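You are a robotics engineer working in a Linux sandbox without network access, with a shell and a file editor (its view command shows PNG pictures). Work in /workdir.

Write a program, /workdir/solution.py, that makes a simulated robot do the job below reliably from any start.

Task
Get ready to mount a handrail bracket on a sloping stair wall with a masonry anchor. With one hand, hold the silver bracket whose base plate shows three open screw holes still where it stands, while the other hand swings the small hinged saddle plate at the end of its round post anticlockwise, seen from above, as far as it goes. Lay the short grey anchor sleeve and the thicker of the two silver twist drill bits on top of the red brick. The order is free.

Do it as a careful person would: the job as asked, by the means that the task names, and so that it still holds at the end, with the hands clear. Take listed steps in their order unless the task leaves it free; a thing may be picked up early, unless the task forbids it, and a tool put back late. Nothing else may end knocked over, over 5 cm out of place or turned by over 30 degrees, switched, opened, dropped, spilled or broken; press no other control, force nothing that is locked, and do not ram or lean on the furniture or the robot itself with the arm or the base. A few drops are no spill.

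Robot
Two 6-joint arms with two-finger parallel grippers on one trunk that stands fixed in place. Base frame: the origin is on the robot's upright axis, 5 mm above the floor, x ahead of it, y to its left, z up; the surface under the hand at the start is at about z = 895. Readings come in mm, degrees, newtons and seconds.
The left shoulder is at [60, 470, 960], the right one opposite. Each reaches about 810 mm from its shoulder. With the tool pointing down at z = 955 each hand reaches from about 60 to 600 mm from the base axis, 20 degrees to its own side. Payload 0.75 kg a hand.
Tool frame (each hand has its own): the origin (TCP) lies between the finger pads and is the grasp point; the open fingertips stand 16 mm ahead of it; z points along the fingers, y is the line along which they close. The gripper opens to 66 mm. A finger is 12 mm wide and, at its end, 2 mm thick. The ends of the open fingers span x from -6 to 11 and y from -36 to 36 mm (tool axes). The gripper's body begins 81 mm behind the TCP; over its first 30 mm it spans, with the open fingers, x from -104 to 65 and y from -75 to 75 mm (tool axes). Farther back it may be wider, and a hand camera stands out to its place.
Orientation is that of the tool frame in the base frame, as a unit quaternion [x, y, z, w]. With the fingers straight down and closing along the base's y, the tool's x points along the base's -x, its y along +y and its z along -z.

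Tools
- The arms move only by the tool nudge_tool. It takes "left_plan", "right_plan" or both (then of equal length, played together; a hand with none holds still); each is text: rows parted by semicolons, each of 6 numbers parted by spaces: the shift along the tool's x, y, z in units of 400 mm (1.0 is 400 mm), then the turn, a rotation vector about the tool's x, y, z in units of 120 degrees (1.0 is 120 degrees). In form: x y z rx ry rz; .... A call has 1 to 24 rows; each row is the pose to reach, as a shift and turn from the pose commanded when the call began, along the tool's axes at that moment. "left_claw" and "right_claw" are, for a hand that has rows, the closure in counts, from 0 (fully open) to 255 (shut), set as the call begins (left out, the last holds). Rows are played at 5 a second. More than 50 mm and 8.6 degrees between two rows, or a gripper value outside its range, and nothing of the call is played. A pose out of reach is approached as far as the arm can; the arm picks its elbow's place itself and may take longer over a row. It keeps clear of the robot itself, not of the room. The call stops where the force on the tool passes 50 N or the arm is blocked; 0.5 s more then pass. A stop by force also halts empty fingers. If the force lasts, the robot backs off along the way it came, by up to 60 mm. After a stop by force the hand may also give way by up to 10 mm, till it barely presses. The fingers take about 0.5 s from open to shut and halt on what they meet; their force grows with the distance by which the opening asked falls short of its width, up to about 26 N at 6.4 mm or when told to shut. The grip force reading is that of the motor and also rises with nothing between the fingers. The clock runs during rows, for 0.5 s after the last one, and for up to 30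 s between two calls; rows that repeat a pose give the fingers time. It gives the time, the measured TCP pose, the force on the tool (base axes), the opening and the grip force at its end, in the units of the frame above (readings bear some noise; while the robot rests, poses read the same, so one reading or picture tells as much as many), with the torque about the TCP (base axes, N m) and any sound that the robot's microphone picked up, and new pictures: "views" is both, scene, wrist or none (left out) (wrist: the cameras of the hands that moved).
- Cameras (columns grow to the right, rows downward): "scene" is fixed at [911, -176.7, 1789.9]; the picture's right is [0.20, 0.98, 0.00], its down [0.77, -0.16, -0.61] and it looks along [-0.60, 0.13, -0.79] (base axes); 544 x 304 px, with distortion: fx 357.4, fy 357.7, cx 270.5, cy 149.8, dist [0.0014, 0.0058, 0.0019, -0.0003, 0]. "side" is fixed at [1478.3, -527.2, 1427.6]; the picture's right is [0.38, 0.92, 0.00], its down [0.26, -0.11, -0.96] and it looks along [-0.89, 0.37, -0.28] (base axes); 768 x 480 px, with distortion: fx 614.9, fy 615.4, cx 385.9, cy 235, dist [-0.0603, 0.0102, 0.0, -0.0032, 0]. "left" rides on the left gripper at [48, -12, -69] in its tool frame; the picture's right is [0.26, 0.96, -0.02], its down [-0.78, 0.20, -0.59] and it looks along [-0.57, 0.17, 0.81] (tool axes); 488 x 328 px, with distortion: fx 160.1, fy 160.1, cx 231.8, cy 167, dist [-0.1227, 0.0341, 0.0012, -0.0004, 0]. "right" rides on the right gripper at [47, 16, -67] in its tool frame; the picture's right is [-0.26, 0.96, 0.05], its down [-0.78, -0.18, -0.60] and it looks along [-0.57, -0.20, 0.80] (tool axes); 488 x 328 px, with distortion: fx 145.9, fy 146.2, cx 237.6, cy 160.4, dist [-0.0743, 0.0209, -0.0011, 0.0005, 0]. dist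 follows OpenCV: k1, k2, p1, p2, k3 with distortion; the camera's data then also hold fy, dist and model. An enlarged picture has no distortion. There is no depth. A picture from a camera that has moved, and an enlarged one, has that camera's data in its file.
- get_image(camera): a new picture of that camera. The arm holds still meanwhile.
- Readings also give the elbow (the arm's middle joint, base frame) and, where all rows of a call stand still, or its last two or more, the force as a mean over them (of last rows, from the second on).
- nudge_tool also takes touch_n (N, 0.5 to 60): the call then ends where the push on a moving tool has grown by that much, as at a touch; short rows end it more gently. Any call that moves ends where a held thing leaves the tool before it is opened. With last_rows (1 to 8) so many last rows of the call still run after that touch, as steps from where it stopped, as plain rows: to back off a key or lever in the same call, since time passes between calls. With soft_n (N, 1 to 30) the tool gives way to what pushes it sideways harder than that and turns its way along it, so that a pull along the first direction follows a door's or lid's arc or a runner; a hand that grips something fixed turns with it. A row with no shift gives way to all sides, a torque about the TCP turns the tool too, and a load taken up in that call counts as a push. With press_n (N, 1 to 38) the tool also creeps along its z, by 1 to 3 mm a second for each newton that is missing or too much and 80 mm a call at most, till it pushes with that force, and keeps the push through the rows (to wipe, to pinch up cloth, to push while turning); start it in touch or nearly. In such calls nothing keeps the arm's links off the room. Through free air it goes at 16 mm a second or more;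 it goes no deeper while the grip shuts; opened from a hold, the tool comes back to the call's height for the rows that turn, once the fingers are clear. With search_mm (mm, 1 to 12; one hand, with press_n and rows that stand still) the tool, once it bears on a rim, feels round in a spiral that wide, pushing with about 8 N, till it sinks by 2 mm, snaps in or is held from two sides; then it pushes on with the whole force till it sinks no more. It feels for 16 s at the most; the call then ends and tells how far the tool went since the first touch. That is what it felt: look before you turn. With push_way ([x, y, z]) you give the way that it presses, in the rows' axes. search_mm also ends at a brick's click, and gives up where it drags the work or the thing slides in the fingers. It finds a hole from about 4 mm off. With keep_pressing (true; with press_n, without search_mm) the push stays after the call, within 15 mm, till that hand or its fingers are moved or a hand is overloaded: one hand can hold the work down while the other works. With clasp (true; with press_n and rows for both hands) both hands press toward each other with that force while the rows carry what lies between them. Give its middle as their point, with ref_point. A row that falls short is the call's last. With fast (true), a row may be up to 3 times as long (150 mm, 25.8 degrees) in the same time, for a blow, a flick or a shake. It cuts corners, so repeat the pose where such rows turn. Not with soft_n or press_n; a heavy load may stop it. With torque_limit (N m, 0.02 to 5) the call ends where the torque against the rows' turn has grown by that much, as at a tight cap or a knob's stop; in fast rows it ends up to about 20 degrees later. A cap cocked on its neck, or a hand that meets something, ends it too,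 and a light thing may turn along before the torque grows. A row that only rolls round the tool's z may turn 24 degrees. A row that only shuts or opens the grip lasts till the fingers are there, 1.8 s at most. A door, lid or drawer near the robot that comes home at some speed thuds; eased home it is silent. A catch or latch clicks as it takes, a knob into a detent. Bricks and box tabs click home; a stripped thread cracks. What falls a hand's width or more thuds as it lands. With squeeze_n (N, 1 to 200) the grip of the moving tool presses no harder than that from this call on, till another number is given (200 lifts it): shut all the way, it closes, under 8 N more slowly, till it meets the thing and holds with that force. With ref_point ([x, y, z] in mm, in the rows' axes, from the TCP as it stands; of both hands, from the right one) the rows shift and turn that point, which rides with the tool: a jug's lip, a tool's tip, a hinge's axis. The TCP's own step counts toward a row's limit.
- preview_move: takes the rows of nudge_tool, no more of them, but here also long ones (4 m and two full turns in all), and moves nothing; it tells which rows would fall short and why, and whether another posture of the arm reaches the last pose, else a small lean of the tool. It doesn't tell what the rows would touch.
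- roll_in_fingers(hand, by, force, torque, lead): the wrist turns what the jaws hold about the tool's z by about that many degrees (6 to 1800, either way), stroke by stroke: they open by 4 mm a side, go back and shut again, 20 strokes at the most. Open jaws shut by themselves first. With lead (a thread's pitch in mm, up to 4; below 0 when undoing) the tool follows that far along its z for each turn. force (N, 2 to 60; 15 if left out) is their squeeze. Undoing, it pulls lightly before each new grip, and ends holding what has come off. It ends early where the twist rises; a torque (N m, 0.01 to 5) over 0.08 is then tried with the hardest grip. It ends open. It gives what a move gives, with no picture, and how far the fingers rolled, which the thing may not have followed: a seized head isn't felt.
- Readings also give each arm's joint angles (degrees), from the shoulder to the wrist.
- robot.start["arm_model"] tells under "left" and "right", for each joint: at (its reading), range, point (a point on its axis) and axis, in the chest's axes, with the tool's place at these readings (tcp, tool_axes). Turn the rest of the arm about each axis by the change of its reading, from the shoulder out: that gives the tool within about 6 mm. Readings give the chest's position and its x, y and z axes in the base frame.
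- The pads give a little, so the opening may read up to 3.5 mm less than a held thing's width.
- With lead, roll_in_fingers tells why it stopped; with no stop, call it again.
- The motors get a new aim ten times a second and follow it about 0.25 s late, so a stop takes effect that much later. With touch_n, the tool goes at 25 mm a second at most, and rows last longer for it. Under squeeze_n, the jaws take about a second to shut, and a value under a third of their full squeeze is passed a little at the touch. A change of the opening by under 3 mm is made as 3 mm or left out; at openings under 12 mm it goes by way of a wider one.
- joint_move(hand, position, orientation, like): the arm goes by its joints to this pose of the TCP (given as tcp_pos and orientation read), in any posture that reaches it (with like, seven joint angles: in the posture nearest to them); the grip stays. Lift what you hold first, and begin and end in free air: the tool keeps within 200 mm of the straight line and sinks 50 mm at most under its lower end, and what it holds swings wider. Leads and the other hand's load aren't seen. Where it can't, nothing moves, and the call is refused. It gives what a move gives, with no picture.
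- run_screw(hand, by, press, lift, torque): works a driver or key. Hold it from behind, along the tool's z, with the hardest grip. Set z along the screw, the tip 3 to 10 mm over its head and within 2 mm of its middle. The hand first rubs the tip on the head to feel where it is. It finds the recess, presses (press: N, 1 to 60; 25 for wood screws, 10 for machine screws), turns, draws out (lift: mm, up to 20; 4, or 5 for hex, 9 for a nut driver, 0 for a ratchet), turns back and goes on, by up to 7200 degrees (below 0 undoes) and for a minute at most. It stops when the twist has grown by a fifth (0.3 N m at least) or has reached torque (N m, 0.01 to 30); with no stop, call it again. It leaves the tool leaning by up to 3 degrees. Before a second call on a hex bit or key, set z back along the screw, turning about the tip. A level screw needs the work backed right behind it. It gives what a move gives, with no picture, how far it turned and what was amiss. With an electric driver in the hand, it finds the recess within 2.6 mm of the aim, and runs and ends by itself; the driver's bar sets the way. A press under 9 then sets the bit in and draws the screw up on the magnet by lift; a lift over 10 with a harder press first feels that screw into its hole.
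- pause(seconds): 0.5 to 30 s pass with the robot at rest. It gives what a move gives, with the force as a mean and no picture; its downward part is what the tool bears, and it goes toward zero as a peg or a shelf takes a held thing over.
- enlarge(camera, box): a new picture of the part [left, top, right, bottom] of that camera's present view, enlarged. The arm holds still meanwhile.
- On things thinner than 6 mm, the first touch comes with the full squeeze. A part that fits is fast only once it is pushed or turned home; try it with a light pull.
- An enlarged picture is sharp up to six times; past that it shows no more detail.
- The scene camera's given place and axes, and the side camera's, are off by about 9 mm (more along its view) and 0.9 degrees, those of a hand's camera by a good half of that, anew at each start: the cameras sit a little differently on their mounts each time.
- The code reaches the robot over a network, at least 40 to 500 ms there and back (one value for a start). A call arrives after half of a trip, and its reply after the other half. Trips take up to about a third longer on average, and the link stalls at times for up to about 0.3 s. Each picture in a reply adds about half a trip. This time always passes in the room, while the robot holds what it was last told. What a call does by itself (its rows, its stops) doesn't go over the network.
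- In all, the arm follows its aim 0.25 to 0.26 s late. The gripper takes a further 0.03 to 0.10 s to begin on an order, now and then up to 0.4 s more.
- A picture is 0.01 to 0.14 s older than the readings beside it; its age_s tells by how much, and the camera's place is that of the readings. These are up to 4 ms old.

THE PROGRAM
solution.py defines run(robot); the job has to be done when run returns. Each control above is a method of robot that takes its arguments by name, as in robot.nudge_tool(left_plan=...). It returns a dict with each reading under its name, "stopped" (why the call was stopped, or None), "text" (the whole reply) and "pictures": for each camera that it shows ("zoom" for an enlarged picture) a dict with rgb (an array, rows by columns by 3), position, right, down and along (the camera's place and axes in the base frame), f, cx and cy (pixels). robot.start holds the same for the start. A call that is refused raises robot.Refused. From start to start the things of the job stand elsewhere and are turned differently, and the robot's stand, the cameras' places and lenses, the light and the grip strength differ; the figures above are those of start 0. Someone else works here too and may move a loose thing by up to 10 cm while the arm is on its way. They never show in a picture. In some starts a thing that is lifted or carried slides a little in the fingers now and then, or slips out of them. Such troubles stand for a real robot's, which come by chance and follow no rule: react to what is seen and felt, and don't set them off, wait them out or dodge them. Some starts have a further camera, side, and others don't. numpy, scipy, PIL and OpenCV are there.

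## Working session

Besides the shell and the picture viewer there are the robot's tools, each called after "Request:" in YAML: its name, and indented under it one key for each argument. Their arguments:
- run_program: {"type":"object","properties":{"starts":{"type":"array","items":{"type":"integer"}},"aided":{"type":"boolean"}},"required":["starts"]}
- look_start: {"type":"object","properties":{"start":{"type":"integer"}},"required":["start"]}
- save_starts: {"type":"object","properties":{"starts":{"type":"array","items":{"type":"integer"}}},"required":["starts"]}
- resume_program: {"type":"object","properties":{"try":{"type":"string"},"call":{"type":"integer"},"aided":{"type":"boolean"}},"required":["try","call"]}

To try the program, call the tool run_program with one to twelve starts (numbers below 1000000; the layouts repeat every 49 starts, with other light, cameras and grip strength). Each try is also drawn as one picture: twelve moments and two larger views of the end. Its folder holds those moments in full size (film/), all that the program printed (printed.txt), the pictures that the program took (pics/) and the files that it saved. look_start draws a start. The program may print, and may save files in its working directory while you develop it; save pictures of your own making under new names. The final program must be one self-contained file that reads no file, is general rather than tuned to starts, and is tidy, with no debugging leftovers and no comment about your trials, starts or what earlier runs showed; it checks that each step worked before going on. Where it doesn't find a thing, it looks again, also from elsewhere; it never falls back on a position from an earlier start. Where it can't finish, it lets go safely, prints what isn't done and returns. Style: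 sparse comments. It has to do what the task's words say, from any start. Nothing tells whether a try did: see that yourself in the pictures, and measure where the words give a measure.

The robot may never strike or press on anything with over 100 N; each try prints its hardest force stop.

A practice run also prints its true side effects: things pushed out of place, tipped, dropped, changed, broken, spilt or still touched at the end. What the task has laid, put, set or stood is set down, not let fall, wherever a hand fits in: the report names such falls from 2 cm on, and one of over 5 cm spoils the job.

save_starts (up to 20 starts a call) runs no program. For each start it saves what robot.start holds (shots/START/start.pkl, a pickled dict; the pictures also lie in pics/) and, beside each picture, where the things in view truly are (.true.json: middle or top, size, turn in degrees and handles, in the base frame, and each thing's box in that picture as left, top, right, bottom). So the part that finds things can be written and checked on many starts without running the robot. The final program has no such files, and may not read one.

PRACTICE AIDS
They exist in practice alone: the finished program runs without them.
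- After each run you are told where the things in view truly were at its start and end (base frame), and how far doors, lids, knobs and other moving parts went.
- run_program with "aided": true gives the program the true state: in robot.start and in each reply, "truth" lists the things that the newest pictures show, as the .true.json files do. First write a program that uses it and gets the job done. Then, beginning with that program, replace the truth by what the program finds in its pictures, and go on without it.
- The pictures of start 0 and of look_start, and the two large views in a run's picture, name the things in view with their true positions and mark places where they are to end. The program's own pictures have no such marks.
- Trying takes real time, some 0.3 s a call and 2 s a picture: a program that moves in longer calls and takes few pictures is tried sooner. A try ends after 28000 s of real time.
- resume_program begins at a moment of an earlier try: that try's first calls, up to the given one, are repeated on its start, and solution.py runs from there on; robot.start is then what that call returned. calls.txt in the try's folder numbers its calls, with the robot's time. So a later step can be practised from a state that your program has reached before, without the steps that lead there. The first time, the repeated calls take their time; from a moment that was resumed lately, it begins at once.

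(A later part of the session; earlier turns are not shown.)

```bash
cd /workdir && sed -n 1,560p solution.py
```

```text
"""Swing the handrail bracket's saddle to its stop, then lay the anchor sleeve and the thick bit on the brick.

Lengths are in mm, angles in degrees. Things are found by fitting their outlines to the edges in a picture.
"""
from collections import Counter
from contextlib import suppress
from copy import copy
from dataclasses import dataclass, replace
from functools import lru_cache
from itertools import chain, product

import cv2
import numpy as np
from scipy.spatial import ConvexHull
from scipy.spatial.transform import Rotation

X, Y, Z = np.eye(3)


class Trouble(Exception):
    pass


class Hopeless(Trouble):
    pass


# Geometry

def turn(vector):
    return Rotation.from_rotvec(vector, degrees=True).as_matrix()


def turn_of(matrix):
    return Rotation.from_matrix(matrix).as_rotvec(degrees=True)


def about_z(angle):
    c, s = np.cos(np.radians(angle)), np.sin(np.radians(angle))
    return np.array([[c, -s, 0], [s, c, 0], [0, 0, 1]])


def about_y(angle):
    c, s = np.cos(np.radians(angle)), np.sin(np.radians(angle))
    return np.array([[c, 0, s], [0, 1, 0], [-s, 0, c]])


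def heading(v):
    return np.degrees(np.arctan2(v[1], v[0]))


def size(v):
    return float(np.linalg.norm(v))


def unit(v):
    return v / np.maximum(np.linalg.norm(v, axis=-1, keepdims=True), 1e-9)


class Pose:
    def __init__(self, place=(0, 0, 0), axes=np.eye(3)):
        self.place, self.axes = np.array(place, float), axes

    @staticmethod
    def putting(point, place, axes):
        """The pose with these axes that has its own point at place."""
        return Pose(place - axes @ point, axes)

    def __call__(self, points):
        return np.asarray(points) @ self.axes.T + self.place

    def __matmul__(self, other):
        return Pose(self(other.place), self.axes @ other.axes)

    def local(self, points):
        return (points - self.place) @ self.axes

    def inverse(self):
        return Pose(-self.place @ self.axes, self.axes.T)

    def moved(self, shift):
        return Pose(self.place + shift, self.axes)

    def swung(self, angle):
        return Pose(self.place, about_z(angle) @ self.axes)

    def level(self):
        return Pose(self.place, about_z(heading(self.axes[:, 0])))


class Solid:
    """The convex hull of some corners."""

    def __init__(self, corners):
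        self.corners = np.array(corners, float)
        hull = ConvexHull(self.corners)
        self.planes = np.unique(hull.equations.round(5), axis=0)
        blends = np.array([b for b in product(range(5), repeat=3) if sum(b) == 4]) / 4
        self.skin = np.unique((blends @ self.corners[hull.simplices]).reshape(-1, 3).round(1), axis=0)

    def heights(self, points):
        return points @ self.planes[:, :3].T + self.planes[:, 3]

    def gap(self, points):
        return self.heights(points).max(-1).min()

    def hides(self, points, eye, margin=0.0):
        start = self.heights(points) - margin
        rise = self.heights(eye) - margin - start
        crossing = -start / np.where(rise == 0, 1e-9, rise)
        entry = np.where(rise < 0, crossing, 0).max(-1)
        leave = np.where(rise >= 0, crossing, 1).min(-1)
        return np.maximum(entry, 0) < np.minimum(leave, 1)


def box(xs, ys, zs):
    return Solid(list(product(xs, ys, zs)))


def line(a, b, count):
    a, b = np.array(a, float), np.array(b, float)
    return a + np.outer((np.arange(count) + 0.5) / count, b - a), np.tile(unit(b - a), (count, 1))


def arc(centre, first, second, angles):
    c, s = np.cos(np.radians(angles))[:, None], np.sin(np.radians(angles))[:, None]
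    return centre + c * first + s * second, unit(c * second - s * first)


def join(curves):
    """Points, tangents and part names of (name, curve) pairs."""
    return (np.vstack([c[0] for _, c in curves]), np.vstack([c[1] for _, c in curves]),
            np.concatenate([[name] * len(c[0]) for name, c in curves]))


# The hand, in its tool frame

FULL_OPENING = 66.0
TIP = np.array([3.2, 0, 16])
LENS = np.array([49, 0, -67])
DOWN = np.diag([1.0, -1, -1])
HAND_BODY = [box((-38, 38), (-76, 76), (-118, -81)), box((-45, 45), (-45, 45), (-235, -118)),
             box((-110, -38), (-30, 30), (-155, -94)), box((30, 68), (-32, 32), (-105, -55))]


@lru_cache(maxsize=None)
def fingers(opening):
    sections = [(16, (-1.8, 8.2), (0, 1.2)), (-36, (-20, 19), (4.5, 24)), (-81, (-20, 19), (4.5, 24))]
    return [Solid([(x, s * (opening / 2 + y), z) for z, xs, ys in sections for x in xs for y in ys])
            for s in (-1, 1)]


def hand_solids(opening):
    return fingers(round(opening)) + HAND_BODY


def skin_of(solids):
    return np.vstack([solid.skin for solid in solids])


def clearance(pose, solids, other_pose, others):
    theirs = pose.local(other_pose(skin_of(others)))
    ours = other_pose.local(pose(skin_of(solids)))
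    return min([solid.gap(theirs) for solid in solids] + [other.gap(ours) for other in others])


# Pictures

class View:
    def __init__(self, picture, shift=0.0, blockers=(), cast=1):
        self.rgb = (picture['rgb'] / cast).astype(np.float32)
        self.eye = np.array(picture['position']) + shift
        self.axes = np.column_stack([picture['right'], picture['down'], picture['along']])
        self.focal = picture['f']
        self.centre = np.array([picture['cx'], picture['cy']])
        self.bend = picture.get('dist', [0, 0])[:2]
        self.shape = np.array(self.rgb.shape[1::-1])
        self.blockers = list(blockers)
        grey = self.rgb.mean(2)
        white = np.maximum(np.median(self.rgb[grey >= np.percentile(grey, 75)], axis=0), 40)
        self.cast = white / white.mean()
        self.paint(grey * 200 / white.mean())

    def paint(self, grey):
        self.grey = blurred(grey.astype(np.float32), 0.8)
        self.slope = np.dstack([cv2.Sobel(self.grey, -1, 1, 0), cv2.Sobel(self.grey, -1, 0, 1)]) / 8
        self.plain = morphed((np.abs(self.slope).sum(2) < 3).astype(np.uint8), cv2.MORPH_ERODE, 41)
        self.fields = {}

    def repainted(self, grey):
        other = copy(self)
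        other.paint(grey)
        return other

    def project(self, points):
        local = (points - self.eye) @ self.axes
        flat = local[..., :2] / np.maximum(local[..., 2:], 1.0)
        if any(self.bend):
            r2 = np.minimum((flat ** 2).sum(-1, keepdims=True), 4)
            flat = flat * (1 + self.bend[0] * r2 + self.bend[1] * r2 ** 2)
        return flat * self.focal + self.centre

    def scale(self, point):
        return self.focal / max((point - self.eye) @ self.axes[:, 2], 30)

    def normals(self, points, tangents):
        along = unit(self.project(points + 0.1 * tangents) - self.project(points))
        return along[:, ::-1] * [-1, 1]

    def shows(self, points):
        pixels = self.project(points)
        shown = ((pixels > 1) & (pixels < self.shape - 2)).all(-1)
        for pose, solids, margin in self.blockers:
            local, eye = pose.local(points), pose.local(self.eye)
            for solid in solids:
                shown &= ~solid.hides(local, eye, margin)
        return shown

    def field(self, blur):
        """Edge directions as doubled angles, of length near 1 where an edge is clear."""
        step = max(round(3 * np.log2(blur)), -1)
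        if step not in self.fields:
            blur = 2 ** (step / 3)
            gx, gy = cv2.split(self.slope)
            a, b, energy = (blurred(m, blur) for m in (gx * gx - gy * gy, 2 * gx * gy, gx * gx + gy * gy))
            self.fields[step] = np.dstack([a, b]) / (energy + 9 / max(blur, 1) ** 0.5)[..., None]
        return self.fields[step]

    def agreement(self, points, tangents, shifts, blur):
        """How well an edge runs along each outline point, for each shift of the outline: -1 to 1."""
        nx, ny = self.normals(points, tangents).T
        seen = sample(self.field(blur * self.scale(points.mean(0))), self.project(points + shifts[:, None]))
        return seen[..., 0] * (nx * nx - ny * ny) + seen[..., 1] * 2 * nx * ny

    def snap(self, points, tangents, reach):
        """The nearest strong edge across each outline point: pixels, normals and weights."""
        reach = max(reach * self.scale(points.mean(0)), 2)
        pixels, normals = self.project(points), self.normals(points, tangents)
        steps = np.linspace(-reach, reach, 41)
        slope = sample(self.slope, pixels[:, None] + normals[:, None] * steps[:, None])
        across = np.abs((slope * normals[:, None]).sum(-1))
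        strength = np.maximum(3 * across - 2 * np.linalg.norm(slope, axis=-1), 0)
        peaks = np.zeros_like(strength)
        peaks[:, 1:-1] = strength[:, 1:-1] * (across[:, 1:-1] >= np.maximum(across[:, 2:], across[:, :-2]))
        best = (np.sqrt(peaks) * np.exp(-0.6 * (steps / reach) ** 2)).argmax(1)
        weights = np.clip(peaks[np.arange(len(best)), best] / 4 - 0.25, 0, 1)
        return pixels + normals * steps[best, None], normals, weights


def sample(image, pixels):
    pixels = np.clip(pixels, -10, 10000).astype(np.float32)
    parts = np.array_split(pixels, len(pixels) // 30000 + 1)
    return np.concatenate([cv2.remap(image, part, None, cv2.INTER_LINEAR) for part in parts])


def blurred(image, radius):
    return cv2.GaussianBlur(image, (0, 0), radius)


def morphed(image, operation, diameter):
    return cv2.morphologyEx(image, operation, cv2.getStructuringElement(cv2.MORPH_ELLIPSE, (diameter, diameter)))


def ramp(value, none, full):
    return np.clip((value - none) / (full - none), 0, 1)


def redness(rgb):
    r, g, b = cv2.split(blurred(rgb, 1))
    return ramp((r - np.maximum(g, b)) / (r + 15), 0.14, 0.28)


@dataclass
class Sighting:
    pose: Pose
    angle: float = 0.0
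    score: float = 0.0
    on_red: bool = False
    roomiest: tuple = (0, 0, 0)
    decoys: tuple = ()


def best(sightings):
    return max(sightings, key=lambda sighting: sighting.score)


class Shape:
    """A thing whose outline can be found in a view. Its origin is on the surface under its middle."""
    name = ''
    middle = np.zeros(3)
    radius = 0.0
    solids = ()
    bulky = True
    symmetry = 360
    grain = 3.0
    detail = 1.0
    tries = 4
    least_score = 0.5

    def outline(self, eye, angle):
        raise NotImplementedError

    def bent(self, points, parts, angle):
        return points

    def hinged(self, view, sighting):
        return sighting

    def likeness(self, view, sighting):
        return 1.0

    def shown_outline(self, view, sighting):
        points, tangents, parts = self.outline(sighting.pose.local(view.eye), sighting.angle)
        shown = view.shows(sighting.pose(points))
        return points[shown], tangents[shown], parts[shown], shown.mean()

    def proposals(self, view, guess, reach, swing, rises):
        cells = int(np.ceil(reach * 5 / size(guess.pose.place - view.eye)))
        half = reach / cells
        ticks = np.linspace(-half, half, int(2 * half / self.grain) + 2)
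        shifts = np.array(list(product(ticks, ticks, rises)))
        swing = min(swing, self.symmetry / 2)
        yaws = np.linspace(-swing, swing, 2 * int(np.radians(swing) * self.radius / self.grain / 1.6 + 0.5) + 1)
        found = []
        centres = (2 * np.arange(cells) + 1) * half - reach
        for dx, dy in product(centres, centres):
            centre = guess.pose.moved([dx, dy, 0])
            likely = shifts[self.likely(view, centre(self.middle) + shifts)]
            found += [self.best_shifted(view, replace(guess, pose=centre.swung(yaw)), likely) for yaw in yaws if len(likely)]
        kept = []
        ends = np.array([X, -X]) * self.radius
        for one in sorted(found, key=lambda s: -s.score):
            if all(size(one.pose(ends) - other.pose(ends)) > 4 * self.grain for other in kept):
                kept.append(one)
            if len(kept) == self.tries * min(cells, 3):
                break
        return kept

    def likely(self, view, middles):
        pixels = view.project(middles)
        return ((pixels > -50) & (pixels < view.shape + 50)).all(1) & (sample(view.plain, pixels[:, None])[:, 0] < 1)

    def best_shifted(self, view, sighting, shifts):
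        scores = self.rough_scores(view, sighting, shifts)
        return replace(sighting, pose=sighting.pose.moved(shifts[scores.argmax()]), score=scores.max())

    def rough_scores(self, view, sighting, shifts):
        pose = sighting.pose
        points, tangents, _ = self.outline(pose.local(view.eye), sighting.angle)
        return view.agreement(pose(points[::2]), tangents[::2] @ pose.axes.T, shifts, 0.45 * self.grain).mean(1)

    def refine(self, view, sighting, prior, spread):
        """Gauss-Newton fit of pose and angle; spread tells how far each may be from the prior."""
        for reach in np.array([2, 1.3, 0.8, 0.5, 0.4]) * self.grain:
            points, tangents, parts, _ = self.shown_outline(view, sighting)
            if len(points) < 16:
                return replace(sighting, score=0.0)
            pose = sighting.pose
            scale = view.scale(pose(self.middle))
            pixels, normals, weights = view.snap(pose(points), tangents @ pose.axes.T, reach)
            noise = (0.3 * scale + 0.4) * np.sqrt(len(points) / 30)
            offset = np.r_[pose(self.middle) - prior.pose(self.middle), turn_of(pose.axes @ prior.pose.axes.T),
                           sighting.angle - prior.angle]

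            def changed(x):
                return Pose.putting(self.middle, pose(self.middle) + x[:3], turn(x[3:6]) @ pose.axes)

            def misses(x):
                return ((view.project(changed(x)(self.bent(points, parts, x[6]))) - pixels) * normals).sum(1)

            x = np.zeros(7)
            miss = misses(x)
            slopes = np.column_stack([misses(d) - miss for d in 0.1 * np.eye(7)]) / 0.1
            firm = 1 / np.square(spread)
            for _ in range(6):
                trust = weights / (1 + ((miss + slopes @ x) / max(0.3 * reach * scale, 0.7)) ** 2) / noise ** 2
                x = -np.linalg.solve((slopes.T * trust) @ slopes + np.diag(firm), slopes.T @ (trust * miss) + firm * offset)
            sighting = Sighting(changed(x), sighting.angle + x[6])
        return self.judged(view, sighting)

    def judged(self, view, sighting):
        points, tangents, _, share = self.shown_outline(view, sighting)
        if len(points) < 16:
            return replace(sighting, score=0.0)
        pose = sighting.pose
        agreement = view.agreement(pose(points), tangents @ pose.axes.T, np.zeros((1, 3)), 0.15 * self.grain).mean()
        return replace(sighting, score=agreement * self.likeness(view, sighting) * min(1, share / 0.5))

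    def confirms(self, view, sighting):
        return sighting.score > self.least_score

    def find(self, view, guess, reach, swing, height):
        """The best sighting within reach and swing of the guess, given the doubt in its height."""
        def fit(start):
            prior = replace(start, pose=start.pose.moved((guess.pose.place - start.pose.place) * Z))
            fitted = self.refine(view, start, prior, np.array([100, 100, height, slope, slope, 400, 30]))
            astray = size(fitted.pose.place - guess.pose.place) / max(reach, 60)
            return replace(fitted, score=fitted.score * (1 - 0.1 * astray))

        slope, rises = min(height, 3), height * np.arange(-2, 3) if height > 5 else (0,)
        seen = best([fit(fit(one)) for one in [guess] + self.proposals(view, guess, reach, swing, rises)])
        gaze = unit(seen.pose(self.middle) - view.eye)
        nudges = np.vstack([view.axes.T[:2], 2 * gaze, 4 * gaze]) * self.grain
        for _ in range(3):
            start = best([seen, fit(self.hinged(view, seen))])
            seen = best([start] + [fit(replace(start, pose=start.pose.moved(nudge))) for nudge in (*nudges, *-nudges)])
            if seen.score < start.score + 0.01:
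                break
        return seen


class Fingertips(Shape):
    name = 'fingertips'
    middle = TIP
    radius = 45
    grain = 1.2

    def outline(self, eye, angle):
        curves = []
        for s in (-1, 1):
            edges = [((7.2, 0, 16), (-0.8, 0, 16), 8), ((-2.15, 0.09, 15), (-9.5, 2, -6), 14),
                     ((8.4, 1.45, 15), (11.8, 8.95, -2), 14)]
            for a, b, count in edges:
                a, b = ((np.array(p) + Y * FULL_OPENING / 2) * [1, s, 1] for p in (a, b))
                curves.append(('finger', line(a, b, count)))
        return join(curves)

    def contrasts(self, view, tool, shifts):
        """How much lighter it is just outside the outline than just inside, for each shift: 0 to 1."""
        points, tangents, _ = self.outline(None, 0)
        pixels, normals = view.project(tool(points) + shifts[:, None]), view.normals(tool(points), tangents @ tool.axes.T)
        cores = tool(np.sign(points) * [0, FULL_OPENING / 2 + 4, 0])
        outward = np.sign(((view.project(tool(points)) - view.project(cores)) * normals).sum(1, keepdims=True))
        step = 1.2 * view.scale(tool(TIP)) * outward * normals
        return ramp(sample(view.grey, pixels + step) / (sample(view.grey, pixels - step) + 5), 1, 1.5).mean(1)

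    def rough_scores(self, view, sighting, shifts):
        return super().rough_scores(view, sighting, shifts) + self.contrasts(view, sighting.pose, shifts)

    def likeness(self, view, sighting):
        return self.contrasts(view, sighting.pose, np.zeros((1, 3)))[0]

    def locate(self, view, tool):
        """The hand's pose as its own camera sees it."""
        across, along = np.arange(-14, 14.1, 1.0), np.arange(-30, 30.1, 2.0)
        shifts = np.array(list(product(across, across, along))) @ view.axes.T
        guess = self.best_shifted(view, Sighting(tool), shifts)
        return self.refine(view, guess, guess, np.array([50, 50, 50, 0.01, 0.01, 0.01, 1]))


class Bracket(Shape):
    """x runs along the post to the saddle; the angle is the saddle's, anticlockwise."""
    name = 'bracket'
    middle = np.array([10.0, 0, 40])
    radius = 70
    pivot = np.array([61.0, 0, 66])
    rail = np.array([25.3, 0, 0])
    holes = np.array([(7.7, 16.2, 6.2), (7.7, -16.2, 6.2), (-43.5, 0, 6.2)])
    stop = 40.0
    post = Solid([(x, 8 * np.cos(a), 66 + 8 * np.sin(a)) for x in (-18, 55) for a in np.arange(12) * np.pi / 6])
    upright = box((-17, 6), (-6, 6), (6, 60))
    plate = box((-55, 20.3), (-23.6, 23.6), (0, 6.4))
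    hinge = box((55, 65), (-5, 5), (59, 73))
    solids = [post, upright, plate, box((55, 78), (-17, 17), (51, 81))]

    def __init__(self, holder=None):
        self.holder, self.least_score = holder, 0.33 if holder else 0.5

    def saddle(self, angle):
        return Pose(self.pivot, about_z(angle))

    def bent(self, points, parts, angle):
        return np.where((parts == 'saddle')[:, None], self.saddle(angle)(points - self.pivot), points)

    def hinged(self, view, sighting):
        return best([self.judged(view, replace(sighting, angle=angle)) for angle in np.linspace(-self.stop, self.stop, 17)])

    def outline(self, eye, angle):
        saddle = self.saddle(angle)
        curves = [('saddle', (saddle(points), tangents @ saddle.axes.T)) for points, tangents in self.saddle_edges()]
        curves += [('post', edge) for edge in self.post_edges(eye)] + [('plate', edge) for edge in self.plate_edges(eye)]
        curves += [('hole', arc(hole, 6.1 * X, 6.1 * Y, np.arange(0, 360, 36))) for hole in self.holes]
        points, tangents, parts = join(curves)
        shown = ~self.hides(points, eye, saddle)
        return points[shown], tangents[shown], parts[shown]

    def saddle_edges(self):
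        yield line((-4.3, -4, 7.3), (-4.3, 4, 7.3), 4)
        for s in (-1, 1):
            yield line((-3.8, s * 4.5, 7.3), (3, s * 4.5, 7.3), 4)
            for radius in (19.8, 22.3):
                rim = self.rail - radius * about_y(s * 41)[:, 0]
                yield line(rim - 12.5 * Y, rim + 12.5 * Y, 10)
                yield arc(self.rail + s * 13 * Y, -radius * X, radius * Z, np.linspace(-37, 37, 8))

    def post_edges(self, eye):
        across = (eye - self.pivot) * [0, 1, 1]
        front, flank, ahead = 7.9 * unit(across), 7.9 * np.cross(unit(across), X), 7.9 / max(size(across), 9)
        for s in (-1, 1):
            rim = self.pivot * Z + ahead * front + s * np.sqrt(1 - ahead ** 2) * flank
            yield line(rim - 17 * X, rim + 54 * X, 20)
        for x in (-17.8, 49.4, 54.8):
            yield arc(self.pivot * Z + x * X, front, flank, np.linspace(-65, 65, 6))

    @staticmethod
    def plate_edges(eye):
        for s in (-1, 1):
            z = 6.2 * (s * eye[1] < 23.4)
            yield line((-50, s * 23.4, z), (15.3, s * 23.4, z), 16)
        for x, far in ((-55.2, eye[0] > -55.2), (20.4, eye[0] < 20.4)):
            yield line((x, -18.6, 6.2 * far), (x, 18.6, 6.2 * far), 12)

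    def hides(self, points, eye, saddle):
        lifted = points + 1.5 * unit(eye - points)
        hidden = np.any([solid.hides(lifted, eye, -0.7) for solid in (self.post, self.upright, self.hinge)], axis=0)
        ray = saddle.local(lifted[:, None] + unit(eye - points)[:, None] * np.arange(0, 130, 1.5)[:, None]) - self.rail
        x, y, z = np.moveaxis(ray, -1, 0)
        hidden |= ((np.abs(np.hypot(x, z) - 21.05) < 1.15) & (np.abs(y) < 12.9) & (np.abs(z) < -0.86 * x)).any(1)
        for solid in hand_solids(14) if self.holder else ():
            hidden |= solid.hides(self.holder.local(points), self.holder.local(eye), 2)
        return hidden

    def confirms(self, view, sighting):
        """Fit it again with its distance left free; only the bare bracket is dark where the screw holes are."""
        gaze = sighting.pose(self.middle) - view.eye
        starts = [replace(sighting, pose=sighting.pose.moved(share * gaze)) for share in np.linspace(-0.05, 0.05, 5)]
        seen = best([sighting] + [self.refine(view, one, one, np.array([30, 30, 30, 3, 3, 10, 30])) for one in starts])
        pose, depths = seen.pose, []
        pits = morphed(np.log(view.grey + 20), cv2.MORPH_BLACKHAT, 2 * int(5 * view.scale(pose.place)) + 1)
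        for core in self.holes[:, None] + list(product(np.linspace(-3, 3, 9), np.linspace(-3, 3, 9), [-1.7])):
            shown = view.shows(pose(core)) & ~self.hides(core, pose.local(view.eye), self.saddle(seen.angle))
            if shown.mean() > 0.3:
                depths.append(sample(pits, view.project(pose(core[shown]))[None]).max())
        return super().confirms(view, seen) and sum(depths) > 0.12 * len(depths)


class Brick(Shape):
    name = 'brick'
    height = 65.0
    middle = np.array([0, 0, 40.0])
    radius = 125
    solids = [box((-107, 107), (-51, 51), (0, height))]
    symmetry = 180
    grain = 6.0
    detail = 0.5

    def outline(self, eye, angle):
        half = np.array([106.5, 50, self.height / 2])
        centre = half * Z
        curves = []
        for k, a, b in product(range(3), (-1, 1), (-1, 1)):
            along, first, second = np.roll(np.eye(3), -k, 0) * [[1], [a], [b]]
            facing = [(eye - centre - n * half) @ n > 0 for n in (first, second)]
            if facing[0] != facing[1]:
                middle, reach = centre + (first + second) * half, along * (half - 4)
                curves.append(('edge', line(middle - reach, middle + reach, int(half[k] / 3.5))))
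        return join(curves)

    def likely(self, view, middles):
        return (sample(view.grey, view.project(middles[:, None]))[:, 0] > 100) | ~view.shows(middles)
```

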